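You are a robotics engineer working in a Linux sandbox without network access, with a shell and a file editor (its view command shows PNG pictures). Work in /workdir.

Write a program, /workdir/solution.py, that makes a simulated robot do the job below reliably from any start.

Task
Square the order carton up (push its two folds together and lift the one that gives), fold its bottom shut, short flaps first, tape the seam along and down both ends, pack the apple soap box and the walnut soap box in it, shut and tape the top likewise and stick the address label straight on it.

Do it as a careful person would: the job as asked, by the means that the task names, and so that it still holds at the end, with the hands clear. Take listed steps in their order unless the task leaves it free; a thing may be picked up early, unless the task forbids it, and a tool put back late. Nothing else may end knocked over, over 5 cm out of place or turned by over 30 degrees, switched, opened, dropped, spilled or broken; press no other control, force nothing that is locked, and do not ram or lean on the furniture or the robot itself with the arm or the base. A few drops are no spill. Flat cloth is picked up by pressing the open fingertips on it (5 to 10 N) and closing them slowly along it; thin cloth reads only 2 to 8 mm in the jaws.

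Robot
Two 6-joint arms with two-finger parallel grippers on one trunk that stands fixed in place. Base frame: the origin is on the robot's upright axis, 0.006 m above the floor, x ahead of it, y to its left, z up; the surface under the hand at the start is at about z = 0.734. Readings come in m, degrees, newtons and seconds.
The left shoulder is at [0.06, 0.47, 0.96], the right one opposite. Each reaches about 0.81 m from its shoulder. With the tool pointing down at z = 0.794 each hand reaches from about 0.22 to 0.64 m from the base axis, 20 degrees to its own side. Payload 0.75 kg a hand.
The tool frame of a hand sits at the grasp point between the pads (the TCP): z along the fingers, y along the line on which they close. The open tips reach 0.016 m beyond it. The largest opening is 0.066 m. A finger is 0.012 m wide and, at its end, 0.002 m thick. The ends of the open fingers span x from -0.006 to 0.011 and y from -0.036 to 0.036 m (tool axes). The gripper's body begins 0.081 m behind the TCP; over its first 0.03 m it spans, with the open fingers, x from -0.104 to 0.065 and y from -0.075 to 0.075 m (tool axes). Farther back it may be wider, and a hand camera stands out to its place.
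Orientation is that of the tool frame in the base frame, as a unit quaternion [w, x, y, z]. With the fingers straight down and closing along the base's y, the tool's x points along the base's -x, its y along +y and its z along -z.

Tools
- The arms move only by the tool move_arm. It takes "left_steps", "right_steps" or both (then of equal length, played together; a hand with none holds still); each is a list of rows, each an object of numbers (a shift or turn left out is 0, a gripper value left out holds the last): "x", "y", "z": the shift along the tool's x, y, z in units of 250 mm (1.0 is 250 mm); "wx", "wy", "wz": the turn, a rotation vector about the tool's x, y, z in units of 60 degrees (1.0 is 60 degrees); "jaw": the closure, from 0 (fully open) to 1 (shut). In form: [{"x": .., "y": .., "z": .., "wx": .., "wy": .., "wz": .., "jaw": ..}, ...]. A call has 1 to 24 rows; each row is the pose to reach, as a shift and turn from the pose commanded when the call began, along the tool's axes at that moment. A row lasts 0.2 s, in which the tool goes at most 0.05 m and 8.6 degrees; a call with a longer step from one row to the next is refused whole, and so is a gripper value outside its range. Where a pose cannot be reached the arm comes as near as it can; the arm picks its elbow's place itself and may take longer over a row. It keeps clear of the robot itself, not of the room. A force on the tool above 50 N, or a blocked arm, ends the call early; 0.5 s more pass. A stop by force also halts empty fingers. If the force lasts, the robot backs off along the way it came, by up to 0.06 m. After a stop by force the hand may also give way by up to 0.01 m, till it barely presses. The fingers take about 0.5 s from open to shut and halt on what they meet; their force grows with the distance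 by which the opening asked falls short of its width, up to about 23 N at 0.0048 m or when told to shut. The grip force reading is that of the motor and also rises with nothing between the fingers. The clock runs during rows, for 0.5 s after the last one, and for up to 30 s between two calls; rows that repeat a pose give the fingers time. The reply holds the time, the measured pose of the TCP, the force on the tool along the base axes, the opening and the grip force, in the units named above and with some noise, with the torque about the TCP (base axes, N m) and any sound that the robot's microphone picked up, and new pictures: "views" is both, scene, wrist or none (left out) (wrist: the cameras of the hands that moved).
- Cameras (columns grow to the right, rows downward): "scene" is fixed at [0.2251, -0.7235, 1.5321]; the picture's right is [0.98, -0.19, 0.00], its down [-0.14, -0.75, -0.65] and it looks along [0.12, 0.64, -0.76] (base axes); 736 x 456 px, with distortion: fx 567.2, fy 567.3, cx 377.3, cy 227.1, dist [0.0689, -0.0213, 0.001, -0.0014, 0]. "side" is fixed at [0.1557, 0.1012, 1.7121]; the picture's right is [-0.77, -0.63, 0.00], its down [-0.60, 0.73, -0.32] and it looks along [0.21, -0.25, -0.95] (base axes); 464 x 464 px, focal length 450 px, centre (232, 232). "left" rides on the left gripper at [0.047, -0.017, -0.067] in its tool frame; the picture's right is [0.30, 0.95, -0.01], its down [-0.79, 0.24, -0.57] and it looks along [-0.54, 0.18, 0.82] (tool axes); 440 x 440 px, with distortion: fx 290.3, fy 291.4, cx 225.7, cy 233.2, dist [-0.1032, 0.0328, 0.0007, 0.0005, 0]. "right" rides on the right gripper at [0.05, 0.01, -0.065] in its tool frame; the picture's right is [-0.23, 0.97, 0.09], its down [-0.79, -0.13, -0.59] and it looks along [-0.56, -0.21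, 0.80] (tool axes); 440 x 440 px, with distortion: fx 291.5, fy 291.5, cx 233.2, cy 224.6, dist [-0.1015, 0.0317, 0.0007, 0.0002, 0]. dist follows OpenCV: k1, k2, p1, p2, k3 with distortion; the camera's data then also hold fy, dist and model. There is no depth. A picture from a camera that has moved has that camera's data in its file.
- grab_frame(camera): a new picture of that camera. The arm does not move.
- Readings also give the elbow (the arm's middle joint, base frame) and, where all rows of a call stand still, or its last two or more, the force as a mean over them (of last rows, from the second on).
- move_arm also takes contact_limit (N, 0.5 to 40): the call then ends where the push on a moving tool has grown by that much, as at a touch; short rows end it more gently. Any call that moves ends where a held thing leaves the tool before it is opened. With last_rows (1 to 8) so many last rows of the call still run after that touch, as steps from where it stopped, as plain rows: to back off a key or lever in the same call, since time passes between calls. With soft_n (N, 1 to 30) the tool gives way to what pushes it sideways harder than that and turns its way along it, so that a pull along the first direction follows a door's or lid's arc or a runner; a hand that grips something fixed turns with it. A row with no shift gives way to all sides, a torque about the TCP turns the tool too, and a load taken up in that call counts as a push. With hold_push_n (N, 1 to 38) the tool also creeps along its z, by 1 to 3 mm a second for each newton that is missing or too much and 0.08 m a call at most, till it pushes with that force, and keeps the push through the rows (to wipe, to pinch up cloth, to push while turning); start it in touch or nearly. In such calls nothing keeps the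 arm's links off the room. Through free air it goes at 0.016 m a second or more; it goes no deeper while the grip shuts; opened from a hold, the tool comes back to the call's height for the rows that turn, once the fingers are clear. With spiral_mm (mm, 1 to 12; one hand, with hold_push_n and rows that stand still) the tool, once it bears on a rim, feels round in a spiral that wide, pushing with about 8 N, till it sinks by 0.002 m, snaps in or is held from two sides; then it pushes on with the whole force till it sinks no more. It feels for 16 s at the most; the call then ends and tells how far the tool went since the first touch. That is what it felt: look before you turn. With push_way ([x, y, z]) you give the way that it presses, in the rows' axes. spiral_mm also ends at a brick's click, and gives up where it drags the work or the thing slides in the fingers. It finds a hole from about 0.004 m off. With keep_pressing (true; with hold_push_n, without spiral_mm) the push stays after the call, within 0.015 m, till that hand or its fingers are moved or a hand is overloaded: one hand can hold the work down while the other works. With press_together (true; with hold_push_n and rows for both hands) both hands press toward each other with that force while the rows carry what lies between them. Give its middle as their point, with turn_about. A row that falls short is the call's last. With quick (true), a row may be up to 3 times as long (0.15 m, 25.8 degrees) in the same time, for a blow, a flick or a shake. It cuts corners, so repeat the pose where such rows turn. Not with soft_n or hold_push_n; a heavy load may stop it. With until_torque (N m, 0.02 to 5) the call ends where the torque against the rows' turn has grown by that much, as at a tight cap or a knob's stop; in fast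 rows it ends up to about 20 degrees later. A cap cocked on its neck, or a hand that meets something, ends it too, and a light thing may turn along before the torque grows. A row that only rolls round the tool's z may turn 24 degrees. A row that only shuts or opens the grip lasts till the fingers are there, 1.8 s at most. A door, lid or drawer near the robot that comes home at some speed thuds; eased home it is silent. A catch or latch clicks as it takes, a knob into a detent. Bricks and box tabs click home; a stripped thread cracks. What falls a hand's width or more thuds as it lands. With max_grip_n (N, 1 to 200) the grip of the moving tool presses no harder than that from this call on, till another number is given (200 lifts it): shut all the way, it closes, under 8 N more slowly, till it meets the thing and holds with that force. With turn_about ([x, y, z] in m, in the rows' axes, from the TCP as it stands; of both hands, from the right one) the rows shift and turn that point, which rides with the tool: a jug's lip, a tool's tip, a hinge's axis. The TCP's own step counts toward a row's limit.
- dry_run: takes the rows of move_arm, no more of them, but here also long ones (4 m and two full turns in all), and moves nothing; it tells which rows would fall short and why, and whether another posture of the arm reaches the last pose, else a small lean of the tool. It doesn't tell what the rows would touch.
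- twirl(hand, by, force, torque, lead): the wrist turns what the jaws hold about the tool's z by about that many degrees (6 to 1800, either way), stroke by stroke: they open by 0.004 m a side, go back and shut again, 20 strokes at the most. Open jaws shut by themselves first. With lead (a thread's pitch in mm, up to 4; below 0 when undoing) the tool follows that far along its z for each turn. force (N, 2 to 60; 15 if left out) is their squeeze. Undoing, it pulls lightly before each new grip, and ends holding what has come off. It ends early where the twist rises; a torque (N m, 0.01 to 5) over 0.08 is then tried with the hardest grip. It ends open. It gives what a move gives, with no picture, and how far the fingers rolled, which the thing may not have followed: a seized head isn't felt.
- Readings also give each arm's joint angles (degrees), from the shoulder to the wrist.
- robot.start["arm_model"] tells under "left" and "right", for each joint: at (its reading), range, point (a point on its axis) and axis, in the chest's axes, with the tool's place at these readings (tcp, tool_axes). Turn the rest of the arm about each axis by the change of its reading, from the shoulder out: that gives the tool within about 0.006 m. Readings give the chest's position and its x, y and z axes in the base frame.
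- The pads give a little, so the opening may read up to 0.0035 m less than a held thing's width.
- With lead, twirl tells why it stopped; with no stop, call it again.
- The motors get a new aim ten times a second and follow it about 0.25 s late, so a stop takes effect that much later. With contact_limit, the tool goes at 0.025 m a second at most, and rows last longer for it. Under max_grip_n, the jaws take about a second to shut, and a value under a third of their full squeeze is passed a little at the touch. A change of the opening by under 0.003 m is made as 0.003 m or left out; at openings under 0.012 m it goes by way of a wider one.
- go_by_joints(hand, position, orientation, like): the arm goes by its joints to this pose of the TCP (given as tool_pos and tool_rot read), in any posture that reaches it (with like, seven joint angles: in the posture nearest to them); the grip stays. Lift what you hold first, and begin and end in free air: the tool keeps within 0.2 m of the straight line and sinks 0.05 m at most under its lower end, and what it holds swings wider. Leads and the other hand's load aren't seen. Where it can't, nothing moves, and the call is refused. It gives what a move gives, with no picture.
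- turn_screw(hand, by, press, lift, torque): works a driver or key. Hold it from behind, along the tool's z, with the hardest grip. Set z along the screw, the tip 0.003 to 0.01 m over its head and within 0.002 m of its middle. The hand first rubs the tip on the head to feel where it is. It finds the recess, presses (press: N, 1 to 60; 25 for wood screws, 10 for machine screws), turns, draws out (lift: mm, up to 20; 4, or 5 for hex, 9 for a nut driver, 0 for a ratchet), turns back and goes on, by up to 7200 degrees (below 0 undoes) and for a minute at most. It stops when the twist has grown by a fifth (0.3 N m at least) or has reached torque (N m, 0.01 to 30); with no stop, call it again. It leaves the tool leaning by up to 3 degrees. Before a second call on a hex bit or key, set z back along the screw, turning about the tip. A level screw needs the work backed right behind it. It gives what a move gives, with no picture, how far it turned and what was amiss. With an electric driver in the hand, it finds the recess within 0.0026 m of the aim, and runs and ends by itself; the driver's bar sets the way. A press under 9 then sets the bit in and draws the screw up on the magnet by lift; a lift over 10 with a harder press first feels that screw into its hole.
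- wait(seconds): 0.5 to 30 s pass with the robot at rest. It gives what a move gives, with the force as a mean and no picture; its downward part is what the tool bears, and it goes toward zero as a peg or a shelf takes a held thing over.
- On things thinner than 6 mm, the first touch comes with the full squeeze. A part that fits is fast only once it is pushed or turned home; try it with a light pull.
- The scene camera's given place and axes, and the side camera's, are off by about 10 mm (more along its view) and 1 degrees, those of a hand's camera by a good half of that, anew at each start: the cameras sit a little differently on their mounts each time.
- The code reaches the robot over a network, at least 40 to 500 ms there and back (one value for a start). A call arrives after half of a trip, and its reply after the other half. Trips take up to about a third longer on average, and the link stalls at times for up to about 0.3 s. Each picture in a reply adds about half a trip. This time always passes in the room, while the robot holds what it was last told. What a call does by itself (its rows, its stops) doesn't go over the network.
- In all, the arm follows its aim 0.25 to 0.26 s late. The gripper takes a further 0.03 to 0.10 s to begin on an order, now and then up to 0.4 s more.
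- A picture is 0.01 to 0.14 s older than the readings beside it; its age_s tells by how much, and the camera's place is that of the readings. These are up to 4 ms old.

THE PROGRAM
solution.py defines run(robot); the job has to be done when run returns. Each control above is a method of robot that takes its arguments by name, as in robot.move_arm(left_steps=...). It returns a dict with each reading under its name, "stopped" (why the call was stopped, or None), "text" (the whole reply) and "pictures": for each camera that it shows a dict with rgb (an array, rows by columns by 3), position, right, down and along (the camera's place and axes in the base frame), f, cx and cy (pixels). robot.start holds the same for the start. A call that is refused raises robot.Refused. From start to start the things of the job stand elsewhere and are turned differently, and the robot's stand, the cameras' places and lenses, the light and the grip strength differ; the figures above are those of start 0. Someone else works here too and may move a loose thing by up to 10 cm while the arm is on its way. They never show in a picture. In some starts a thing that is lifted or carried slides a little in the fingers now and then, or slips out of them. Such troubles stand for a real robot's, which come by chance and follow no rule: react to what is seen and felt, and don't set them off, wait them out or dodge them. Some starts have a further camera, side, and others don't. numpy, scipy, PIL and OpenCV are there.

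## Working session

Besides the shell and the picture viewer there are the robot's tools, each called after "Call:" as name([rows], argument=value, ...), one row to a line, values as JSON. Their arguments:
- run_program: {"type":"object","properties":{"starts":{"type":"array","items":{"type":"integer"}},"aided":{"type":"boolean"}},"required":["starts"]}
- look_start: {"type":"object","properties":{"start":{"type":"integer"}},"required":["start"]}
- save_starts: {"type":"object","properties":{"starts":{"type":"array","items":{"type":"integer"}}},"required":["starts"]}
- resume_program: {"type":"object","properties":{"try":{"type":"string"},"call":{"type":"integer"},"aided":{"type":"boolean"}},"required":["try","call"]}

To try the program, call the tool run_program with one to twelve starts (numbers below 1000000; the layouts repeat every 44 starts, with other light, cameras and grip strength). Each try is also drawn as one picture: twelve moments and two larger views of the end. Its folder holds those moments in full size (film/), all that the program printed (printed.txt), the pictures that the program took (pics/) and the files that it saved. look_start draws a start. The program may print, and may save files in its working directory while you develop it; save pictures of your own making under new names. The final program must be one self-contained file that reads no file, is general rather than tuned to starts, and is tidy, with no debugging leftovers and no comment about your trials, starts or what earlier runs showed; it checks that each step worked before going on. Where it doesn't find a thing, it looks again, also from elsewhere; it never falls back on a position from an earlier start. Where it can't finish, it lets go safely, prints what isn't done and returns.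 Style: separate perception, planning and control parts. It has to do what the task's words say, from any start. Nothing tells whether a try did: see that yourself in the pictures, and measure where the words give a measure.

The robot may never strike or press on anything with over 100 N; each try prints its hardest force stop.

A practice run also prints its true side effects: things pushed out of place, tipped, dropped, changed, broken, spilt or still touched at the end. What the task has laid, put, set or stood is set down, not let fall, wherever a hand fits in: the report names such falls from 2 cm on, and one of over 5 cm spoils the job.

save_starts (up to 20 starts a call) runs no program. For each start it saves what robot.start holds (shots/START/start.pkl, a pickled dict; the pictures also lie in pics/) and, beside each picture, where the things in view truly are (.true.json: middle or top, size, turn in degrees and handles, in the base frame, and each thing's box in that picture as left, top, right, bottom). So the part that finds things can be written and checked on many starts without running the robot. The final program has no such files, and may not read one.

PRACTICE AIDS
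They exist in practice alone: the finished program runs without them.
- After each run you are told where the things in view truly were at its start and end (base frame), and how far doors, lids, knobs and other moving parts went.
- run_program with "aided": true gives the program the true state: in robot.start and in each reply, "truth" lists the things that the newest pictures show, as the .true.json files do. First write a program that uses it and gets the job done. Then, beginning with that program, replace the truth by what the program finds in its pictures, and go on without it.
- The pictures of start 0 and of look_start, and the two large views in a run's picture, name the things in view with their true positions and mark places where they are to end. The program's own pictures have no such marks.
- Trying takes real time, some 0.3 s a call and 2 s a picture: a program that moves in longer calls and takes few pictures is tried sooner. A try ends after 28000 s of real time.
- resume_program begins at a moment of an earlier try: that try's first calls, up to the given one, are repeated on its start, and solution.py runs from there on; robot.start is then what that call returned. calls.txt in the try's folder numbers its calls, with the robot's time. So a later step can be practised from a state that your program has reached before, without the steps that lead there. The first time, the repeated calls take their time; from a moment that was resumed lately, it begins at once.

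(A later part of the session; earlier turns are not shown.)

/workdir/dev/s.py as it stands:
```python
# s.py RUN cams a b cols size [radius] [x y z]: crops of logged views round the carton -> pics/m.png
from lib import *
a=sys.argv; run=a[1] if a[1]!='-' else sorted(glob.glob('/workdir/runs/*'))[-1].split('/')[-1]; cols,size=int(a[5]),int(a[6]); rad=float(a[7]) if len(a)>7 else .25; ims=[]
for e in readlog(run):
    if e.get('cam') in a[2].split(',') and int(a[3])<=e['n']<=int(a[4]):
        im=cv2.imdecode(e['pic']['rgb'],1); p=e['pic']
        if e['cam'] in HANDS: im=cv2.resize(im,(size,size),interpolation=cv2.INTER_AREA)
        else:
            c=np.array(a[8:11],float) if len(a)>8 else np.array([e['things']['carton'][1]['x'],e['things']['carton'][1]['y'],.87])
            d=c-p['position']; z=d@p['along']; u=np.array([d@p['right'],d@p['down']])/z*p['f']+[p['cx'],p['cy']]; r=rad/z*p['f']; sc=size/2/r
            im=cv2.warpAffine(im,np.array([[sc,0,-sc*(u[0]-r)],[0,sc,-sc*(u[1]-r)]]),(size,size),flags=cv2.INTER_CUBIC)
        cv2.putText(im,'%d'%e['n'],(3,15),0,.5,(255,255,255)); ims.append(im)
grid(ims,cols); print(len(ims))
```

```bash
cd /workdir && cat src/85_steps.py
```

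```text
class Job(Worker):
    """The steps of the job. Each looks, plans, acts and checks what came of it."""

    gun_home = held = None  # where the tape gun lay at first, and how it sits in the hand
    pinch = None  # how the fingers sit on the label
    raised = -0.001  # how much higher than its cut edge the flat carton is pushed
    nudged = False  # the feeder is pushed once at most, so that it stays about where it stood

    def steps(self):
        return [("find the things", self.survey),
                ("make room", self.make_room),
                ("square the carton up", self.square),
                ("stand it bottom up", self.stand_up),
                ("fold the bottom's short flaps", partial(self.fold, SHORT)),
                ("shut and tape the bottom", self.shut),
                ("turn the carton over", self.turn_over),
                ("pack the apple soap box", partial(self.pack, "apple", -1)),
                ("pack the walnut soap box", partial(self.pack, "walnut", 1)),
                ("fold the top's short flaps", partial(self.fold, SHORT)),
                ("shut and tape the top", self.shut),
                ("lay the label on the carton", self.lay_label),
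                ("press the label on", self.press_label),
                ("leave the tape gun as it lay", self.restore_gun)]

    def recover(self):
        """After a step has gone wrong: bring the hands clear, see anew how everything stands, and tidy up."""
        self.let_go()
        if self.planner.table_edge is not None:
            self.things["carton"] = with_flaps_found(self.track("carton"), SHORT + LONG, self.views)
            for name in set(self.things) - {"carton", "leaflet"}:
                if name in Soap.tints and self.things["carton"].below and self.packed(name):
                    del self.things[name]
                else:
                    self.track(name)
            self.tidy()

    def shift(self, name, plan):
        """Push, drag or carry a thing as planned."""
        self.park(*set(HANDS) - set(plan.hands))
        motion, hand = self.reach(f"move the {name}", name, plan.make, **only(plan.choice)), plan.hands[0]
        if name == "gun":
            self.gun_home = self.gun_home or self.things["gun"]
        self.arms.play(motion, 0)
        self.arms.true_up(plan.hands)
        if plan.make is moving:
            self.take_hold(hand, name)
        self.arms.play(motion, 1)
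        ST(*plan.hands)  #D
        if plan.make is moving:
            self.arms.release(hand, motion.keys[-1].gap[0])
        else:
            self.arms.catch_up(plan.hands)
            ST(*plan.hands)  #D
        self.arms.play(motion, 2)
        self.track_after(name, motion)

    def tidy(self, *motions):
        """Put the loose things where they are to hand, and out of the way of the work and of these motions."""
        zones = [self.planner.swept(motion) for motion in motions]
        for _ in range(8):
            name, plan = next(((name, plan) for name, plan in tidying_plans(self.planner, zones) if plan), (None, None))
            if not plan:
                break
            self.shift(name, plan)
        D("astray", [name for name in LOOSE if name in self.things and not well_placed(self.planner, name, self.things[name], zones, 0.01)].__repr__())  #D
        self.park(*HANDS)

    def nudge_feeder(self):
        plan = not self.nudged and nudging_plan(self.planner, self.things["feeder"])
        if plan:
            self.nudged = True
            self.shift("feeder", plan)

    def make_room(self):
        for _ in range(6):
            motions = squaring_plan(self.planner.without(*LOOSE), self.things["carton"])
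            D("plan", [m.cost for m in motions], motions[-1].keys[0].work.T[0, :2, 3], azimuth(motions[-1].keys[0].work.T[0, :3, 0]))  #D
            self.tidy(*motions)
            if not self.planner.best(motions[:1], ("carton", *HANDS)):  # something could not be put out of the way
                motions = squaring_plan(self.planner, self.things["carton"])
            if motions[0].make is squaring:
                return self.nudge_feeder()
            self.shift("carton", motions[0])
        raise Trouble("the flat carton doesn't get to where it can be squared up")

    def square(self):
        for _ in range(6):
            carton = self.things["carton"]
            if carton.corner > 66:
                return
            flat = carton.corner < 10
            if flat and not self.planner.best_on("carton", carton, **SQUARING):
                self.make_room()
            motion = self.reach("square the carton up", "carton", raised=[self.raised if flat else -0.005], **SQUARING)
            self.arms.play(motion, 0)
            self.arms.true_up(HANDS, 0.0008)
            self.arms.play(motion, 1)
            wider = self.arms.spread()
            D("-- wider", wider); ST(); self.look(); TR()  #D
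            if flat and not -0.009 < wider < 0.013:  # the pad has slid over the carton, or has lifted all of it
                self.raised = max(self.raised + (0.001 if wider > 0 else -0.0015), -0.005)
                if wider > 0:
                    self.arms.play(motion, 1, back=True)
                outward = np.outer([-0.02, 0.02], carton.T[:3, 0])
                self.arms.play(self.arms.here(HANDS).to(force=0, rows=3).by(outward, step=0.007).by(0.05 * UP))
                self.track("carton", *HANDS, corner=10)
                continue
            self.arms.play(motion, 2)
            self.arms.wait(6)
            D("-- over"); ST(); self.look(); TR()  #D
            self.arms.play(motion, 3)
            self.track_after("carton", motion, corner=80)
            TR(); CK("sq%d" % _)  #D
        raise Trouble("the carton doesn't stay open")

    def turn_carton(self, station, after, way):
        goal = station.find(self.planner, self.things["carton"], after, way)
        motion = self.reach("turn the carton", "carton", goal=[goal], **way)
        for phase in range(4):
            self.arms.play(motion, phase)
            D("  spread", self.arms.spread())  #D
            if self.arms.spread() < -0.02:
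                raise Trouble("the carton is not between the hands")
        self.arms.play(motion, 4)
        self.things["carton"] = goal
        self.track("carton", *HANDS)

    def bring(self, station):
        for _ in range(4):
            carton = self.things["carton"]
            if station.cost(self.planner, carton) < np.inf:
                return
            if carton.flaps[list(SHORT)].min() < 45:  # there is no room for the hands above the ends
                self.turn_carton(station, carton, CARRYING)
                continue
            goal = station.find(self.planner, carton, carton, SLIDING)
            self.shift("carton", self.planner.best_on("carton", carton, goal=[goal], **SLIDING))
            D("slid", goal.place[:2], goal.yaw, "err", (self.things["carton"].place - goal.place)[:2] * 1e3, self.things["carton"].yaw - goal.yaw)  #D
        raise Trouble("the carton doesn't get to where it is needed")

    def stand_up(self):
        if isinstance(self.things["carton"], LyingCarton):
            for _ in range(3):
                carton = self.things["carton"]
                plan = not can_stand_up(self.planner, carton) and shoving_plan(self.planner, carton)
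                if not plan:
                    break
                self.shift("carton", plan)
            self.turn_carton(FOLDING_STATION, Carton(0, 0, 0, carton.table), STANDING_UP)

    def turn_over(self):
        if not self.things["carton"].below:
            self.bring(FLIPPING_STATION)
            self.turn_carton(PACKING_STATION, flipped(self.things["carton"]), dict(LIFTING, turn=(180, -180)))

    def hard_enough(self, motion):
        """A folding motion that has begun, with as much force as the creases turn out to need."""
        hard, choice = 1.0, motion.choice
        while self.arms.spread(2) > 0.006 + 0.002 * len(choice["flaps"]):
            hard += 0.3
            if hard > 2:
                self.arms.play(motion, 0, 1, back=True)
                raise Trouble("a flap doesn't give")
            motion = folding(self.things["carton"], hard=hard, **choice)
            self.arms.play(motion.end_of(1))
            D("  harder", hard, self.arms.spread(2))  #D
        return motion

    def fold(self, flaps):
        """Fold the short flaps in together, or the long ones in turn."""
        station, rest, enough = (FOLDING_STATION, 90, 81) if flaps == SHORT else (SHUTTING_STATION, 54, 42)
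        for _ in range(6):
            standing = tuple(flap for flap in flaps if self.things["carton"].flaps[flap] < enough)[:1 + (flaps == SHORT)]
            if not standing:
                return
            self.bring(station)
            motion = self.reach("fold the flaps", "carton", **FOLDING[standing])
            self.arms.play(motion, 0)
            self.arms.true_up(HANDS)
            self.arms.play(motion, 1)
            ST(); self.look(); TR(); D("  spread", self.arms.spread())  #D
            motion = self.hard_enough(motion)
            self.arms.play(motion, 2)
            self.arms.wait(4)
            ST(); self.look(); TR()  #D
            self.arms.play(motion, 3)
            self.things["carton"] = self.things["carton"].folded(standing, rest)
            self.things["carton"] = with_flaps_found(self.track("carton", *HANDS), flaps, self.views)
            D("flaps", self.things["carton"].flaps); TR()  #D
        raise Trouble("the flaps don't stay folded")

    def measure_gun(self):
        """The left hand looks how the tape gun sits in the right one."""
        held, ahead = self.held.changed(tool=self.arms.pose("right")), seam_of(self.things["carton"])[1]
        for _ in range(3):
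            views = [self.look_at("left", apply(held.T, Gun.roll), (0.25, 0.34), 0.15,
                                  unit(-ahead - 0.75 * held.T[:3, 2] - 0.7 * UP))] + self.look()
            found = max((refine(other, views, (9, 6, 4, 2, 1.3, 1), y=0.005, aside=0.003)
                         for other in turned(held.moved((0, 0), 14), 21, 7)),
                        key=lambda other: evidence(other, views))
            D("held", found.x, found.y, found.yaw, found.aside, [np.round(agreement(found, [v]), 2) for v in views], resemblance(found, views)); DRAW("held", views, found)  #D
            if "red tape gun" in PX.fresh: D("  true middle", (apply(inverse(found.T), PX.truth["red tape gun"]["centre"]) * 1e3 - 29 * UP).round())  #D
            if convincing(found, views):
                self.held = found.changed(tool=np.eye(4), x=found.x - 0.003)  # it creeps out of the fingers a little
                self.arms.load["right"] = self.held.solids()
                return
        raise Trouble("the tape gun doesn't sit right in the hand")

    def stroke(self, *without):
        strokes = alternatives(carton=[self.things["carton"]], held=[self.held], pull=[1.2], **TAPING)
        return self.planner.choose("tape the seam", strokes, ["carton", *without], margin=0)

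    def restore_gun(self):
        for _ in range(3):
            gun = self.things["gun"]
            if np.linalg.norm(gun.place - self.gun_home.place) < 0.032 and abs(wrap(gun.yaw - self.gun_home.yaw)) < 20:
                return self.park("right")
            plan = moving_plan(self.planner, "gun", close_to(self.gun_home))
            if plan:
                self.shift("gun", plan)
        raise Trouble("the tape gun doesn't get back to its place")

    def stick(self, stroke):
        """Begin the taping stroke, and again with more force, till the tape is heard to unwind."""
        for firm in (5.5, 6.3, 7.0):
            stroke.choice["firm"], self.arms.heard = firm, ""
            motion = taping(**stroke.choice)
            self.arms.start(motion)
            self.arms.play(motion, 0)
            if "rip" in self.arms.heard:
                return
        raise Trouble("the tape doesn't stick")

    def roll(self, stroke, *phases):
        """Play phases of the taping stroke. Where the roller falls behind, give it more room at an edge, or else pull harder."""
        for phase in phases:
            self.arms.heard, caught = "", False
            for attempt in range(5):
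                motion = taping(**stroke.choice)
                keys = [key for key in motion.keys if key.phase == phase]
                self.arms.play(motion if not attempt or phase == 4 and caught else motion.end_of(phase), phase)
                before, wanted, now = (apply(T @ inverse(self.held.grip), Gun.roller)
                                       for T in (keys[-2].T[0], keys[-1].T[0], self.arms.pose("right")))
                behind = (wanted - now) @ unit(wanted - before)
                top, a = seam_of(self.things["carton"]); D("  roller", phase, (np.array([a, UP, np.cross(UP, a)]) @ (now - top) * 1e3).round(), "behind", behind, "pull", stroke.choice["pull"])  #D
                if behind < 0.005:
                    break
                caught = behind > {1: 0.008, 2: np.inf, 3: 0.008, 4: 0.03}[phase]
                self.held.x -= 0.004 * caught
                stroke.choice["pull"] += 0.3 if caught else min(100 * behind, 1.5)
            else:
                raise Trouble("the tape gun's roller doesn't get on")
            at_first, snapped, _ = self.arms.heard.partition("snap")
            if "rip" not in at_first or snapped and phase in (2, 3):
                raise Trouble("the tape doesn't run off in one piece")

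    def tape(self):
        """With the gun at the far end, the left hand shuts the flaps; it makes way when the tape holds them."""
        self.approach(self.stroke())
        self.arms.true_up(["right"])
        self.measure_gun()
        astride = self.reach("hold the flaps down", "carton", **HOLDING_ASTRIDE)
        self.arms.play(astride, 0)
        self.things["carton"] = self.things["carton"].folded()
        carton = self.track("carton", "left")
        stroke = self.stroke("left")
        beside = self.planner.keeping_clear(self.planner.swept(stroke, work=False))
        aside = beside.choose("hold the carton", alternatives(carton=[carton], **HOLDING_ASIDE), ["carton", "right"], margin=0)
        self.stick(stroke)
        self.roll(stroke, 1, 2)
        self.look("left"); TR()  #D
        self.arms.play(astride, 1)
        self.approach(aside)
        self.arms.true_up(["left"])
        self.arms.play(aside, 0)
        self.roll(stroke, 3, 4)
        self.things["carton"] = carton.folded().changed(strips=carton.strips + 1)
        self.arms.play(stroke, 5)
        self.arms.play(stroke, 6)
        self.arms.play(aside, 1)

    def sees_tape(self, hand):
        """The hand looks, from up to three places, whether the tape runs down the end wall on its side."""
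        carton = self.things["carton"]
        wall = carton.walls()[wall_for(hand, carton, SHORT)]
        seen = any(shows_tape(wall, self.look_at(hand, apply(wall, 0.02 * UP), (0.16, 0.3), 0.25, unit(wall[:3, 1] - 0.8 * UP)))
                   for _ in range(3))
        self.park(hand)
        return seen

    def is_taped(self):
        """Where the pictures leave a doubt, it takes a second strip that is heard to run off in one piece."""
        strips = self.things["carton"].strips
        return strips > 1 or strips and all(map(self.sees_tape, HANDS))

    def shut(self):
        while not self.is_taped():
            self.fold(LONG)
            self.bring(TAPING_STATION)
            self.park("left")
            CK("long%d" % STEP[0])  #D
            self.take("gun", **TAKING_GUN)
            _, gun, grip = self.carried["right"]
            self.gun_home, self.held = self.gun_home or gun, HeldGun(np.degrees(np.arcsin(grip[0, 2])))
            self.tape()
            self.let_go()
            self.track("gun")

    def packed(self, name):
        """Look into the carton from above: does this soap box lie in it?"""
        carton = self.things["carton"]
        return lies_in(carton, Soap.tints[name], self.look_at("left", carton.place, (0.3, 0.36), 0.04))

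    def pack(self, name, slot):
        if name not in self.things:
            return
        self.bring(PACKING_STATION)
        self.park("right")
        self.take(name, **TAKING_SOAP)
        self.look("left")  #D
        motion = self.reach("reach into the carton", "carton", hand=["left"], slot=[slot], **PACKING)
        self.arms.play(motion, 0)
        ST("left"); self.look("left"); TR()  #D
        soap = self.carried.pop("left")[1]
        self.arms.release("left")
        self.arms.play(motion, 1)
        if not self.packed(name):
            self.things[name] = soap
            raise Trouble(f"the {name} soap box is not in the carton")

    def take_label(self):
        self.track("carton")
        self.bring(LABEL_STATION)
        self.park("right")
        motion = self.reach("take the label", "feeder", **TAKING_LABEL)
        self.arms.play(motion, 0)
        self.arms.true_up(["left"])
        self.arms.grip("left")
        self.arms.play(motion, 1)
        self.pinch = label_grip(motion.choice["swing"], motion.choice["roll"])
        self.arms.carry("left", Label.local_solids.at(inverse(self.pinch) @ about(0 * X, X, -SAG) @ pose(Label.length / 2 * Y)), 0)

    def measure_label(self, bend):
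        """The right hand looks how the label sits in the left one, which holds it at this slope."""
        tool = self.arms.pose("left")
        T = self.arms.load["left"].at(tool).T[0]
        expected = Label(*T[:2, 3], azimuth(T[:3, 0]), T[2, 3]).changed(slope=bend + SAG)
        variants = [variant.changed(droop=droop) for variant in turned(expected, 24, 4) for droop in spread(8, 8)]
        for _ in range(3):
            views = [self.look_at("right", T[:3, 3], (0.2, 0.3), 0.15, unit(-T[:3, 2] - UP))] + self.look()
            label = locate(variants, views, (0.02, 0.02), 0.005, table=0.005, slope=6, droop=6)
            CMP("label", label, views)  #D
            if resemblance(label, views) > 0.4:
                self.pinch = inverse(label.changed(droop=0).T @ pose(-Label.length / 2 * Y, rotation(X, label.slope - bend))) @ tool
                return
        self.arms.release("left")
        raise Trouble("the label is not in the hand")

    def lay_label(self):
        """The right hand holds the label's far end down while the left fingers come off its glue."""
        if self.arms.free("left"):
            self.take_label()
        choice = self.reach("lay the label on the carton", "carton", grip=[self.pinch], **LAYING_LABEL).choice
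        self.measure_label(choice["bend"])
        carton = self.track("carton", "right")
        motion = laying_label(carton, **dict(choice, grip=self.pinch))
        self.arms.start(motion)
        self.arms.play(motion, 0)
        spots = [(0.045 * choice["way"], 0.04), (0.025 * choice["way"], 0.04)]
        presses = alternatives(carton=[carton], hand=["right"], spots=[spots], **PRESSING)
        press = self.planner.choose("hold the label down", presses, ["carton"])
        self.approach(press)
        self.arms.play(press, 0)
        self.arms.carry("left", Boxes(), 0)
        self.arms.play(motion, 1)
        self.arms.play(press, 1)

    def press_label(self):
        self.park("left")
        spots = [(way * along, gap) for way, gap in ((1, 0.018), (-1, 0.052)) for along in spread(0.048, 0.016)]
        self.arms.play(self.reach("press the label on", "carton", hand=["right"], spots=[spots], **PRESSING))
        top, ahead = seam_of(self.things["carton"])
        self.look_at("right", top, (0.24, 0.3), 0.1)
        carton = self.track("carton", "right")
        label = follow(Label(*top[:2], carton.yaw + 90, top[2]), self.views, wide=0)
        CMP("label", label, self.views)  #D
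        self.park("right")
        if not convincing(label, self.views) or abs(wrap(label.yaw - carton.yaw, 90)) > 6:
            raise Trouble("the label doesn't lie straight on the carton")
```

```bash
cd /workdir; ls runs/119_start2217 runs/119_start2217/film; tail -60 runs/119_start2217/calls.txt | cut -c1-200; ls runs/119_start2217/pics | wc -l
```

```text
runs/119_start2217:
calls.txt
film
film.png
pics
printed.txt
solution.py

runs/119_start2217/film:
00_0s.png
01_83s.png
02_181s.png
03_299s.png
04_478s.png
05_576s.png
06_647s.png
07_761s.png
08_866s.png
09_888s.png
10_942s.png
11_1015s.png
294 835.4 s go_by_joints
295 835.5 s grab_frame
296 835.7 s grab_frame
297 865.8 s grab_frame
298 866.0 s grab_frame
299 866.4 s grab_frame
300 866.6 s grab_frame
301 867.0 s grab_frame
302 867.2 s grab_frame
303 867.6 s grab_frame
304 867.8 s grab_frame
305 871.6 s move_arm
306 871.7 s grab_frame
307 871.9 s grab_frame
308 872.1 s grab_frame
309 873.3 s move_arm
310 874.1 s move_arm
311 874.9 s move_arm
312 875.7 s move_arm
313 877.8 s move_arm
314 878.6 s move_arm
315 879.4 s move_arm
316 880.2 s move_arm
317 882.2 s move_arm
318 884.2 s move_arm
319 886.5 s move_arm
320 887.9 s move_arm
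321 888.0 s grab_frame
322 888.2 s grab_frame
323 888.4 s grab_frame
324 891.7 s move_arm
325 892.5 s go_by_joints
326 924.1 s move_arm
327 924.2 s grab_frame
328 924.4 s grab_frame
329 928.7 s move_arm
330 928.8 s grab_frame
331 932.3 s move_arm
332 933.1 s go_by_joints
333 933.2 s grab_frame
334 933.4 s grab_frame
335 937.4 s move_arm
336 937.5 s grab_frame
337 940.9 s move_arm
338 941.7 s go_by_joints
339 941.8 s grab_frame
340 942.0 s grab_frame
341 971.5 s move_arm
342 971.6 s grab_frame
343 975.0 s move_arm
344 975.8 s go_by_joints
345 975.9 s grab_frame
346 976.1 s grab_frame
347 1008.3 s move_arm
348 1008.4 s grab_frame
349 1012.1 s move_arm
350 1013.0 s go_by_joints
351 1013.1 s grab_frame
352 1013.3 s grab_frame
353 1015.0 s move_arm
308
```

View /workdir/runs/119_start2217/film.png

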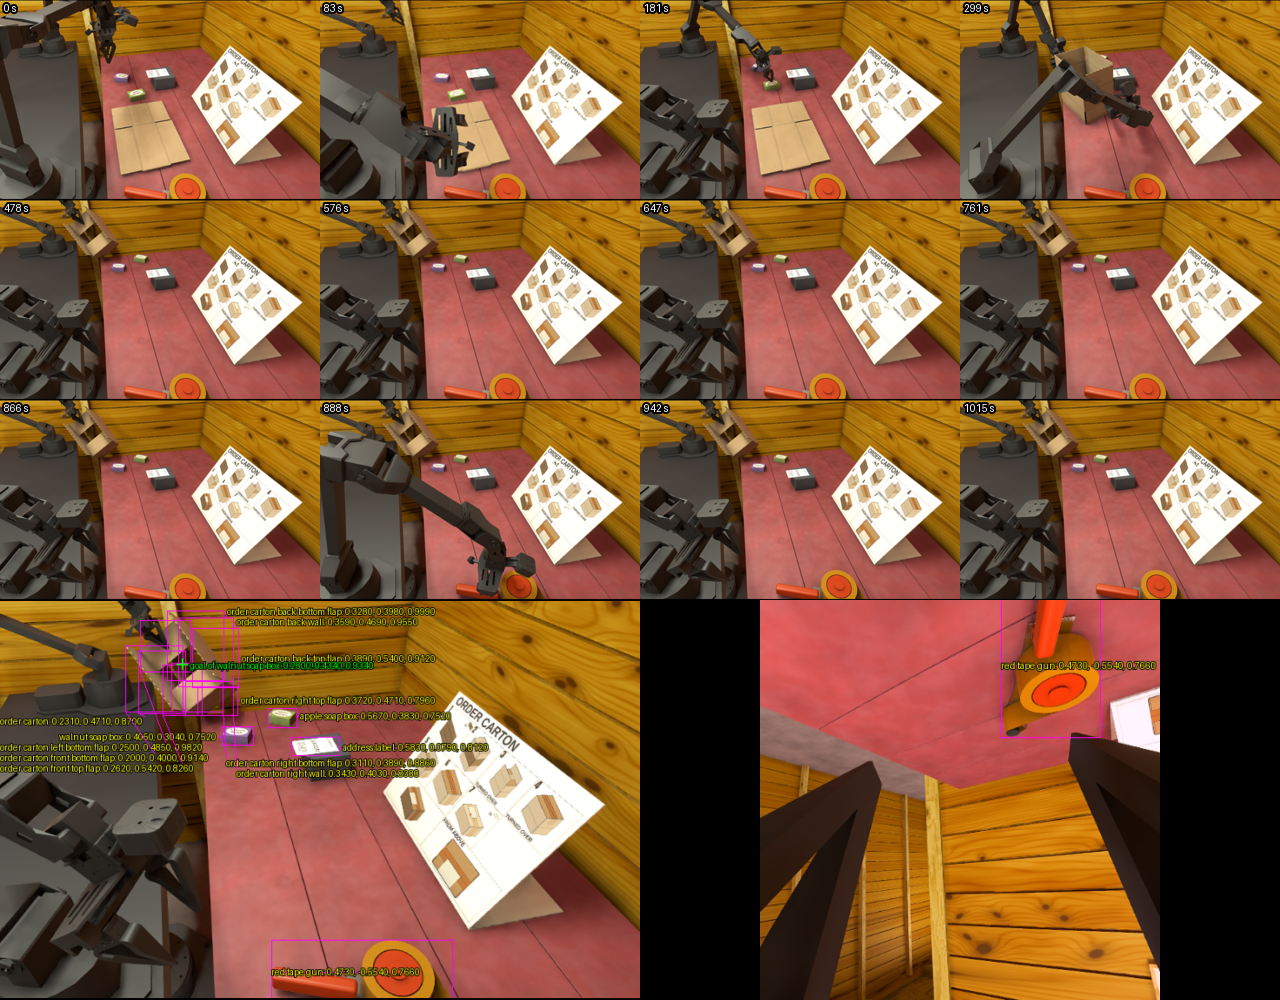

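```bash
cd /workdir && awk '$2>280 && $2<480' runs/119_start2217/calls.txt | tr '\n' ';'; echo; ls runs/119_start2217/pics | grep png | tr '\n' ' '; cat dev/s.sh
```

```text
133 280.1 s move_arm;134 280.9 s move_arm;135 281.8 s move_arm;136 282.8 s move_arm;137 285.8 s move_arm;138 287.4 s move_arm;139 292.8 s move_arm;140 294.6 s move_arm;141 296.7 s move_arm;142 298.9 s move_arm;143 299.0 s grab_frame;144 299.2 s grab_frame;145 299.4 s grab_frame;146 299.6 s grab_frame;147 306.6 s move_arm;148 312.0 s move_arm;149 313.8 s move_arm;150 313.9 s grab_frame;151 314.1 s grab_frame;152 314.3 s grab_frame;153 314.5 s grab_frame;154 316.3 s move_arm;155 317.1 s move_arm;156 317.9 s move_arm;157 318.7 s move_arm;158 320.8 s move_arm;159 321.6 s move_arm;160 322.5 s move_arm;161 323.3 s move_arm;162 326.1 s move_arm;163 331.5 s move_arm;164 332.9 s move_arm;165 337.6 s wait;166 341.2 s move_arm;167 341.3 s grab_frame;168 341.5 s grab_frame;169 341.6 s grab_frame;170 341.8 s grab_frame;171 360.5 s move_arm;172 361.3 s go_by_joints;173 365.2 s move_arm;174 365.3 s grab_frame;175 369.4 s move_arm;176 370.2 s go_by_joints;177 370.3 s grab_frame;178 370.5 s grab_frame;179 382.9 s move_arm;180 383.0 s grab_frame;181 387.1 s move_arm;182 387.9 s go_by_joints;183 388.0 s grab_frame;184 388.2 s grab_frame;185 418.7 s move_arm;186 418.8 s grab_frame;187 422.7 s move_arm;188 423.6 s go_by_joints;189 423.7 s grab_frame;190 423.9 s grab_frame;191 454.4 s move_arm;192 454.5 s grab_frame;193 458.4 s move_arm;194 459.2 s go_by_joints;195 459.3 s grab_frame;196 459.5 s grab_frame;197 461.2 s move_arm;198 461.3 s grab_frame;199 461.5 s grab_frame;200 472.4 s move_arm;201 472.5 s grab_frame;202 476.6 s move_arm;203 477.4 s go_by_joints;204 477.5 s grab_frame;205 477.7 s grab_frame;
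000_left.png 000_right.png 000_scene.png 000_side.png 008_scene.png 009_side.png 013_left.png 015_left.png 018_left.png 022_left.png 025_left.png 028_left.png 030_left.png 035_right.png 039_right.png 043_right.png 046_right.png 050_right.png 054_right.png 057_right.png 061_scene.png 062_side.png 064_left.png 067_left.png 072_right.png 077_scene.png 078_side.png 079_left.png 092_scene.png 093_side.png 094_left.png 096_scene.png 097_side.png 098_left.png 100_scene.png 101_side.png 102_left.png 114_scene.png 115_side.png 116_left.png 122_scene.png 123_side.png 124_left.png 125_right.png 144_scene.png 145_side.png 146_left.png 147_right.png 153_scene.png 154_side.png 155_left.png 156_right.png 168_scene.png 169_side.png 170_left.png 171_right.png 175_scene.png 176_side.png 177_left.png 178_right.png 193_scene.png 194_side.png 195_left.png 196_right.png 201_right.png 204_scene.png 205_side.png 207_right.png 210_scene.png 211_side.png 214_right.png 217_scene.png 218_side.png 221_right.png 224_scene.png 225_side.png 227_scene.png 228_side.png 230_right.png 233_scene.png 234_side.png 236_right.png 239_scene.png 240_side.png 244_right.png 248_scene.png 249_side.png 252_right.png 255_scene.png 256_side.png 258_scene.png 259_side.png 261_right.png 264_scene.png 265_side.png 267_right.png 270_scene.png 271_side.png 274_right.png 277_scene.png 278_side.png 280_right.png 284_scene.png 285_side.png 287_scene.png 288_side.png 290_right.png 293_scene.png 294_side.png 297_right.png 301_scene.png 302_side.png 304_right.png 307_scene.png 308_side.png 310_right.png 313_scene.png 314_side.png 316_scene.png 317_side.png 319_right.png 322_scene.png 323_side.png 325_right.png 328_scene.png 329_side.png 330_scene.png 331_side.png 332_scene.png 333_side.png 334_scene.png 335_side.png 336_scene.png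 337_side.png 339_scene.png 340_side.png 341_right.png 354_scene.png 355_side.png 356_right.png 360_scene.png 361_side.png 363_right.png 366_scene.png 367_side.png 369_right.png 372_scene.png 373_side.png 375_right.png 378_scene.png 379_side.png 381_right.png 384_scene.png 385_side.png #!/bin/bash
cd /workdir/dev && python s.py "$@"
```

```bash
cd /workdir && cat src/66_skills2.py
```

```text
def wall_for(hand, carton, walls):
    """Of two opposite walls, the one on this hand's side."""
    return max(walls, key=lambda wall: carton.walls()[wall, 1, 1] * Arm(hand).sign)


def handling(carton, styles, goal, turn, height, higher=0.0):
    """The open fingertips squeeze the end walls, lift the carton to a height, turn it over about the line between them
    and set it down at the goal.

    A hand's style is the slant of the line through its two fingertips, and its tilt about that line at the start and
    at the end; tilted by more than some 15 degrees, fingertips don't grip. Phases: squeeze; lift; turn; set down; off.
    """
    slack = 0.0
    if isinstance(carton, LyingCarton):  # the squeeze brings leaning walls upright
        slack, carton = 0.8 * WIDTH * abs(cos(carton.corner)), carton.changed(corner=90)
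    middle, place, axis, solids, grips = carton.middle[:3, 3], goal.middle[:3, 3], seam_of(carton)[1], carton.solids(), []
    wanted = (0.1 + goal.table - np.array([middle[2], place[2]])).clip(0, (0.018, 0.012))
    for hand, (slant, *tilts) in styles.items():  # off the middle of the wall, where the hand would be too near the table
        raised = (wanted + (0, higher * (1 - 0.5 * abs(sin(slant))))) @ [UP, UP @ rotation(axis, turn)]
        wall = shifted(carton.walls()[wall_for(hand, carton, SHORT)], raised)
        grips.append((wall @ pose(-0.004 * Y, spin(1, np.radians(slant)) @ axes(Y, X)), tilts))
    swivel = azimuth(seam_of(goal)[1]) - azimuth(axis)

    def key(part, above=0.0, clear=0.0, high=0.0):
        turned_over = about(middle, UP, part * swivel) @ about(middle, axis, part * turn)
        lift = carton.table + max(above - solids.at(turned_over).corners()[..., 2].min(), high - middle[2])
        moved, T = shifted(turned_over, part * (place - middle) * [1, 1, 0] + lift * UP), []
        for grip, tilts in grips:
            tilt = np.interp(part, (0, 1), tilts)
            T.append(moved @ backed(backed(grip, clear + 0.007 * abs(sin(tilt))) @ pose(R=spin(1, np.radians(tilt))), TIP))
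        return dict(T=T, force=[(moved @ grip)[:3, 2] * (0 if clear else 12) for grip, _ in grips], work=solids.at(moved))

    cost = goal.cost + height + 10 * higher + sum(0.05 + 0.3 * abs(sin(slant)) for slant, _, _ in styles.values())
    motion = Motion(styles, gap=0.056, **key(0, clear=0.025 + slack), cost=cost)
    motion.to(**key(0, clear=0.003), step=0.01).to(**key(0), rows=6).to(rows=2).then().to(**key(0, 0.025), step=0.005).then()
    for part in np.linspace(0, 1, abs(turn) // 20 + 3):
        motion.to(**key(part, 0.025, high=height), step=0.01, turn=4)
    motion.then().to(**key(1, 0.025), step=0.01).to(**key(1, 0.001), step=0.004).then()
    return motion.to(**key(1, clear=0.002), rows=6).to(**key(1, clear=0.025), step=0.012)


LIFTING = dict(make=handling, styles=list(product((0, 40, 140, 180, 220, 320), (-9, 9), (-9, 9))), height=(0.15, 0.21))
STANDING_UP = dict(LIFTING, turn=[90], higher=(0, 0.028))
CARRYING = dict(LIFTING, turn=[0], height=[0])


def shoving(thing, hand, spot, way, gap, lean, roll, swing=0, room=0.03):
    """Two fingertips push a thing from a spot at its side, as far as way goes. Phases: down; push; off."""
    out = -unit(way)
    touch = tool_at(apply(thing.T, spot), rotation(UP, swing) @ axes(leaning(out, lean), roll * np.cross(UP, out)))
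    motion = Motion(hand, shifted(touch, 0.03 * UP + room * out), gap, thing.solids(), cost=0.005 * abs(swing)).by(-0.03 * UP).then()
    return motion.to(touch, step=0.008).by(way, step=0.008, carry=True).then().by(room * out, step=0.01).by(0.04 * UP)


def pushing(soap, goal, **how):
    """Shut fingertips shove a soap box along one of its own axes."""
    way = goal.place - soap.place
    spot = 0.018 * UP - unit(way) @ soap.T[:3, :3] * (np.array(soap.size) / 2 + 0.006)
    return shoving(soap, spot=spot, way=way, gap=0, room=0.007, **how)


SHOVING = dict(make=shoving, lean=(35, 45, 55), roll=(1, -1))
PUSHING = dict(make=pushing, hand=HANDS, lean=(15, 35, 55), roll=(1, -1), swing=(0, 45, -45, 90, -90, 135, -135))


def folding(carton, styles, flaps, hard=1.0):
    """A hand lays its outer pad on a flap and folds it in. The other one does the same with the opposite flap, or else
    backs that wall up with its shut fingers.

    The short flaps are pressed far into the carton, so that they spring back to level. A hand's style is its roll, and
    its lean outward and along the crease. Phases: down; begin to fold; fold; ease off.
    """
    short, gap = flaps[0] in SHORT, 0.034
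    backing, steadying = (0.012, 0.08) if carton.flaps[flaps[0] - 2] < 10 else (-0.018, 0.35)  # the lower it is backed, the sooner it tips

    def key(angle, part=1.0, clear=0.0, above=0.0):
        T, forces, gaps = [], [], []
        bend = max(angle, min(*carton.flaps[list(flaps)], 85))
        lever = np.interp(bend, (100, 140), (0.05, 0.037)) if short else 0.056
        for hand, (roll, lean, sideways) in styles.items():
            wall = wall_for(hand, carton, SHORT if short else LONG)
            crease, inward, _, hinge = carton.hinges()[wall, :3].T
            onto, along = cos(bend) * inward - sin(bend) * UP, sin(bend) * inward + cos(bend) * UP
            force = part * (0.2 if short else 0.39) / lever * (hard * onto - steadying * cos(bend) * along * (len(flaps) == 1))
            if wall in flaps:
                spot, lean = hinge + lever * along - (0.003 + clear) * onto, np.interp(bend, (100, 140), (lean, 2))
            else:
                spot, force = hinge + backing * UP - (0.006 + clear) * inward, max(force @ inward, 0) * inward
            tilted = rotation(np.cross(UP, crease) * np.sign(crease @ Y) * -Arm(hand).sign, sideways)
            R = tilted @ axes(leaning(-inward, lean), roll * inward)
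            gaps.append(gap * (wall in flaps))
            T.append(tool_at(spot + above * UP, R, -roll * gaps[-1] / 2))
            forces.append(force)
        return dict(T=T, force=forces, gap=gaps, work=carton.folded(flaps, bend).solids())

    motion = Motion(styles, **key(0, 0, 0.012, 0.05), cost=sum(0.01 * (lean + abs(sideways)) for _, lean, sideways in styles.values()))
    motion.to(**key(0, 0, 0.012), step=0.012).then().to(**key(0, 0), rows=3).to(**key(10), rows=5).to(**key(25), rows=3).then()
    for angle in range(30, 101 if short else 91, 10):
        motion.to(**key(angle), rows=2)
    if short:
        gap = 0.016
        for angle in (110, 125, 140, 152):
            motion.to(**key(angle), rows=3)
    motion.then()
    for angle, part in ((135, 0.6), (115, 0.3), (90, 0)) if short else ((70, 0.4), (52, 0)):
        motion.to(**key(angle, part), rows=3)
    return motion.to(**key(angle, 0, 0.008)).by(0.055 * UP)


FOLDING = {SHORT: dict(make=folding, flaps=[SHORT], styles=list(product((1, -1), (20, 28), (0, -8, 8)))),
           **{(flap,): dict(make=folding, flaps=[(flap,)], styles=list(product((1, -1), (15, 30, 40), (0, 15, 30, 40))))
              for flap in range(4)}}


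def seam_of(carton):
    """The middle of the shut carton's top, and the way along its seam to the left."""
    return carton.middle[:3, 3] + (HEIGHT + CARD) / 2 * UP, carton.T[:3, 0] * np.sign(carton.T[1, 0])


def holding(carton, along, aside, lean, swing, roll):
    """The left fingertips press the carton's top down: astride the seam, or aside from it. Phases: on; off."""
    top, ahead = seam_of(carton)
    out = rotation(UP, -swing) @ ahead
    touch = tool_at(top + along * ahead + aside * np.cross(ahead, UP) + 0.007 * UP, axes(leaning(out, lean), roll * np.cross(out, UP)))
    motion = Motion("left", shifted(touch, (0.03 if aside else 0.075) * UP), 0.034 if aside else OPEN, carton.folded().solids(),
                    cost=0.005 * lean)
    for angle in () if aside else (48, 60, 75):
        motion.to(shifted(touch, 0.058 * cos(angle) * UP), 2 * (WIDTH / 2 - 0.058 * sin(angle)), -10 * UP * (angle > 50), step=0.008,
                  rows=3)
    motion.to(touch, 0.034, step=0.008).to(force=-17 * UP, rows=4).then()
    return motion.to(force=0, rows=3).by(0.04 * UP, step=0.012)


HOLDING_ASTRIDE = dict(make=holding, along=[0.065], aside=[0], lean=(25, 37), swing=[0], roll=(1, -1))
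HOLDING_ASIDE = dict(make=holding, along=(0, 0.03, 0.06), aside=[0.06], lean=(30, 40), swing=(70, 90, 110), roll=(1, -1))


def taking(thing, hand, grip, height, turn=0, cost=0.0):
    """The jaws may stand turned a little against the thing, which then gives way. Phases: down to it; up."""
    grasp = thing.T @ grip
    twisted = about(grasp[:3, 3], UP, turn)
    motion = Motion(hand, shifted(twisted @ grasp, min(height, 0.07) * UP), thing.gap, thing.solids()[:3], cost=cost + 0.05 * abs(turn))
    motion.grip, motion.breadth = grip, thing.breadth
    return motion.to(twisted @ grasp, step=0.012).then().by(height * UP, gap=0, step=0.008, carry=True)


def laying(thing, hand, grip):
    """Phases: down onto the table; up without it."""
    grasp = thing.T @ grip
    motion = Motion(hand, shifted(grasp, 0.05 * UP), 0, cost=thing.cost)
    motion.load[hand] = thing.solids().at(inverse(grasp)).grown(-0.008)
    return motion.to(shifted(grasp, 0.015 * UP), step=0.012).to(grasp, step=0.004).then().by(0.06 * UP, gap=thing.gap, step=0.012)


def taking_gun(gun, lean, turn):
    return taking(gun, "right", HeldGun(lean).grip, 0.1, turn, 0.2 * abs(lean - 42))


def taping(carton, held, first, last, pull=1.2, firm=5.5):
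    """The roller starts on one end wall, goes up it, along the seam and down the other end wall, where the tape is cut.

    The handle's slope (from level and ahead) goes from first to last; pull is the force that unwinds the tape, and firm
    presses it on. The roller is led round the edges at a distance, so as not to catch on them, and is pressed on again
    close behind them, since a long free span of tape snaps.
    Phases: onto the wall and a little way up; over the edge; along a part of the seam; on and over the edge; down; cut; off.
    """
    (top, ahead), end, grip, solids = seam_of(carton), LENGTH / 2 + CARD, held.grip, carton.folded().solids()
    depth = 0.046 if carton.below else 0.054  # the top's tape stops short of the bottom's

    def key(along, down, facing, slope, press=0.0, drag=pull, clear=0.0):
        def direction(degrees):
            return cos(degrees) * ahead + sin(degrees) * UP

        R = axes(np.cross(UP, ahead), direction(slope + 90))
        gun = pose(top + along * ahead - down * UP + (0.0125 + clear) * direction(facing) - R @ Gun.roller, R)
        return dict(T=gun @ grip, force=drag * direction(facing - 90) - press * direction(facing), work=solids)

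    motion = Motion("right", gap=0, **key(-end, depth, 180, first, 0, 0, 0.03), cost=0.1 * (abs(first - 90) + abs(last - 28)))
    motion.load["right"] = held.solids()
    motion.to(**key(-end, depth, 180, first, 0, 0), step=0.008).to(**key(-end, depth, 180, first, firm, 0), rows=6).to(rows=2)
    motion.to(**key(-end, depth - 0.014, 180, first, firm), rows=4).then()
    motion.to(**key(-end, 0.014, 180, first, firm), step=0.006).to(**key(-end, 0.003, 180, first, 1.5), rows=6)
    motion.to(**key(-end, -0.008, 180, first), rows=4).to(**key(-end, -0.008, 120, first), rows=3)
    motion.to(**key(0.005 - end, -0.007, 90, first), rows=3).to(**key(0.014 - end, -0.005, 90, first), rows=4).then()
    motion.to(**key(0.015 - end, 0, 90, first), rows=2).to(**key(0.016 - end, 0, 90, first, firm), rows=5)
    motion.to(**key(-0.02, 0, 90, 85, firm + 1), step=0.008).then()
    for part in np.arange(1, 9) / 8:
        motion.to(**key(-0.02 + part * (end + 0.005), 0, 90, 85 + part * (last - 85), firm + 0.8 - part), rows=3)
    motion.to(**key(end, 0, 90, last, 2), rows=5).to(**key(end + 0.004, -0.003, 70, last), rows=4)
    motion.to(**key(end + 0.014, -0.006, 0, last), rows=5).to(**key(end + 0.014, 0.008, 0, last), rows=5).then()
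    motion.to(**key(end + 0.012, 0.008, 0, last)).to(**key(end, 0.008, 0, last, 0.5), rows=4)
    motion.to(**key(end, 0.009, 0, last, firm), rows=6).to(**key(end, depth, 0, last, firm), step=0.006).then()
    for slope in (35, 42, 49, 56):
        motion.to(**key(end, depth, 0, slope, 4.5, 0), turn=2)
    return motion.then().to(**key(end, depth, 0, 56, 0, 0, 0.022), step=0.005).by(0.06 * UP)


TAKING_GUN = dict(make=taking_gun, lean=(42, 35), turn=(0, 7, -7))
TAPING = dict(make=taping, first=(90, 84), last=(28, 34))
PACKING_GRIP = pose((-0.024, 0, 0.027), axes(leaning(X, 12), -Y))  # high and near one end, so that the hand has room in the carton
PACKING_LOAD = Soap(0, 0, 0, 0).solids().at(inverse(PACKING_GRIP))


def taking_soap(soap, end):
    return taking(soap, "left", pose(R=rotation(UP, end)) @ PACKING_GRIP, 0.05)


def packing(carton, hand, slot, side, tilt, entry):
    """The hand leans across the carton and sets the soap down beside its middle. Phases: down; out."""
    ahead = seam_of(carton)[1]
    across = np.cross(UP, ahead)

    def key(tilt, above):
        T = pose(R=rotation(across, tilt) @ axes(leaning(side * across, 30), side * np.cross(across, UP)))
        soap = PACKING_LOAD.at(T)
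        low = np.r_[soap.T[0, :2, 3], soap.corners()[..., 2].min()]
        return shifted(T, carton.place + 0.031 * slot * ahead - 0.021 * side * across + (1.3 * CARD + above) * UP - low)

    way = [key(entry * -Arm(hand).sign, HEIGHT + FLAP + 0.015), key(-tilt * slot, 0.085), key(-tilt * slot, 0)]
    motion = Motion(hand, way[0], 0, cost=0.04 * tilt + 0.005 * entry)
    motion.load[hand] = PACKING_LOAD.grown(-0.01)
    motion.around = carton.folded(angle=0).solids().grown(-0.002)  # flaps that lean in a little give way
    motion.to(way[1], step=0.012, turn=4).to(way[2], step=0.007).then()
    return motion.to(way[1], OPEN, step=0.01).to(way[0], step=0.015)


TAKING_SOAP = dict(make=taking_soap, end=(0, 180))
PACKING = dict(make=packing, side=(1, -1), tilt=(6, 14), entry=(0, 15, 30))


PINCH = 0.014  # how much of the label's length is between the fingers
SAG = 12  # by how many degrees it hangs down from them


def label_grip(swing, roll):
    """The tool's pose on the label, in a frame at the pinched end whose y runs along the label and whose z is its face."""
    return tool_at((0.03 * sin(swing), PINCH - 0.004 * abs(sin(swing)), 0), axes(heading(90 + swing), roll * UP))


def taking_label(feeder, hand, bend, swing, roll):
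    """The fingers come round the label's free end, which they bend up as they shut. Phases: in; up."""
    front = pose((0, Feeder.label_front, Feeder.top + 0.001))
    pinch = feeder.T @ about(apply(front, (PINCH + 0.002) * Y), X, -bend) @ front @ label_grip(swing, roll)
    motion = Motion(hand, shifted(pinch, -0.025 * feeder.T[:3, 1]), 0.04, feeder.solids()[:1], cost=0.03 * bend + 0.01 * abs(swing))
    motion.to(pinch, step=0.006).then().by(0.03 * UP + 0.006 * feeder.T[:3, 1], gap=0, step=0.005)
    return motion.by(0.035 * UP + 0.018 * feeder.T[:3, 1], step=0.005).by(0.05 * UP, step=0.008)


def laying_label(carton, hand, grip, way, bend):
    """The label's free end comes down first, and the rest is lowered after it. Phases: down; fingers off."""
    top, ahead = seam_of(carton)

    def key(height):
        span = np.sqrt(Label.length ** 2 - min(1.1 * height, Label.length * sin(bend + SAG)) ** 2)
        return pose(top - way * ahead * (span - Label.length / 2) + height * UP, axes(UP, way * ahead) @ rotation(X, -bend)) @ grip

    motion = Motion(hand, key(0.125), 0, carton.solids(), cost=0.02 * abs(bend - 40))
    for height in (0.085, 0.07, 0.055, 0.04, 0.028):
        motion.to(key(height), step=0.005)
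    motion.then().by(0.004 * UP, gap=0.016, rows=4)
    return motion.to(backed(motion.keys[-1].T[0], 0.04), step=0.005).by(0.04 * UP)


def pressing(carton, hand, spots, lean, toward, roll):
    """The fingertips dab the top to either side of the seam, at spots (along it, apart). Phases: all but lifting off; off."""
    top, ahead = seam_of(carton)
    R = axes(leaning(toward * ahead, lean), roll * np.cross(ahead, UP))
    motion = Motion(hand, tool_at(top + spots[0][0] * ahead + 0.05 * UP, R), spots[0][1], carton.solids(), cost=0.03 * abs(lean - 22))
    for k, (along, gap) in enumerate(spots):
        motion.to(tool_at(top + along * ahead + 0.012 * UP, R), gap, step=0.012).by(-0.01 * UP, rows=2).to(force=-7 * UP, rows=3).to(rows=2)
        if k == len(spots) - 1:
            motion.then()
        motion.by(0.008 * UP, force=0, rows=3)
    return motion.by(0.04 * UP)


TAKING_LABEL = dict(make=taking_label, hand=["left"], bend=(20, 27, 35, 50), swing=(-50, -25, 0, 25), roll=(1, -1))
LAYING_LABEL = dict(make=laying_label, hand=["left"], way=(1, -1), bend=(30, 40, 50))
PRESSING = dict(make=pressing, lean=(5, 22, 32), toward=(1, -1), roll=(1, -1))
```

```bash
cd /workdir && dev/s.sh 119_start2217 scene,side,left,right 175 205 4 400 && echo ok
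```

```text
Traceback (most recent call last):
  File "/workdir/dev/s.py", line 4, in <module>
    for e in readlog(run):
             ~~~~~~~^^^^^
  File "/workdir/dev/lib.py", line 21, in readlog
    with open(glob.glob(f'/workdir/runs/{run}*/log.pkl')[0] if '_' not in str(run) else f'/workdir/runs/{run}/log.pkl','rb') as f:
         ~~~~^^^^^^^^^^^^^^^^^^^^^^^^^^^^^^^^^^^^^^^^^^^^^^^^^^^^^^^^^^^^^^^^^^^^^^^^^^^^^^^^^^^^^^^^^^^^^^^^^^^^^^^^^^^^^^^
FileNotFoundError: [Errno 2] No such file or directory: '/workdir/runs/119_start2217/log.pkl'
```

View /workdir/pics/m.png

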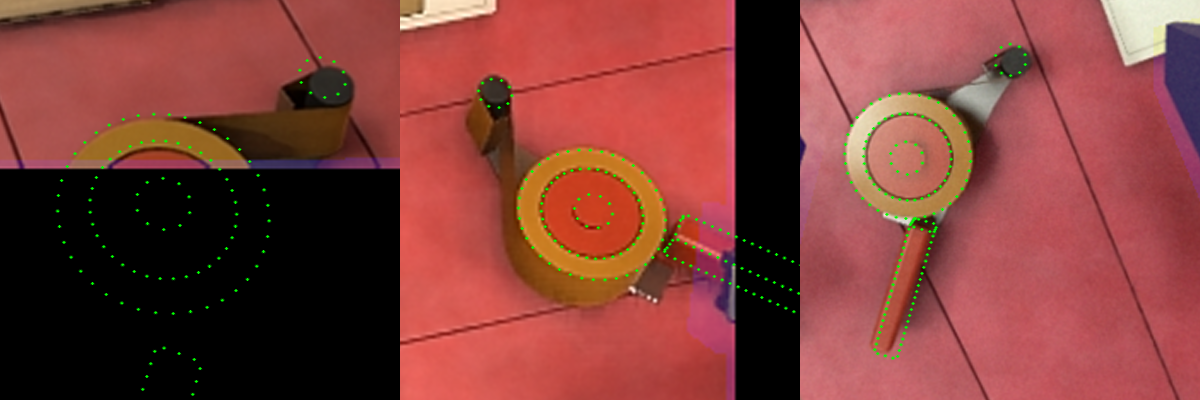

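```bash
cd /workdir && cat > dev/mont.py <<'EOF'
import sys,glob,os,cv2,numpy as np
run,cams,a,b,cols,size=sys.argv[1],sys.argv[2].split(','),*map(int,sys.argv[3:7])
fs=[f for f in sorted(glob.glob(f'/workdir/runs/{run}/pics/*.png'),key=lambda f:int(os.path.basename(f).split('_')[0])) if a<=int(os.path.basename(f).split('_')[0])<=b and os.path.basename(f)[:-4].split('_')[1] in cams]
T=[]
for f in fs:
    im=cv2.imread(f); s=size/max(im.shape[:2]); im=cv2.resize(im,None,fx=s,fy=s,interpolation=cv2.INTER_AREA if s<1 else cv2.INTER_CUBIC)
    t=np.zeros((size,size,3),np.uint8); t[:im.shape[0],:im.shape[1]]=im[:size,:size]
    cv2.putText(t,os.path.basename(f)[:-4],(3,14),0,0.5,(0,255,0),1); T.append(t)
while len(T)%cols: T.append(0*T[0])
cv2.imwrite('/workdir/pics/m.png',np.vstack([np.hstack(T[i:i+cols]) for i in range(0,len(T),cols)]))
print(len(fs))
EOF
python dev/mont.py 119_start2217 scene,side,left,right 175 205 4 400
```

```text
11
```

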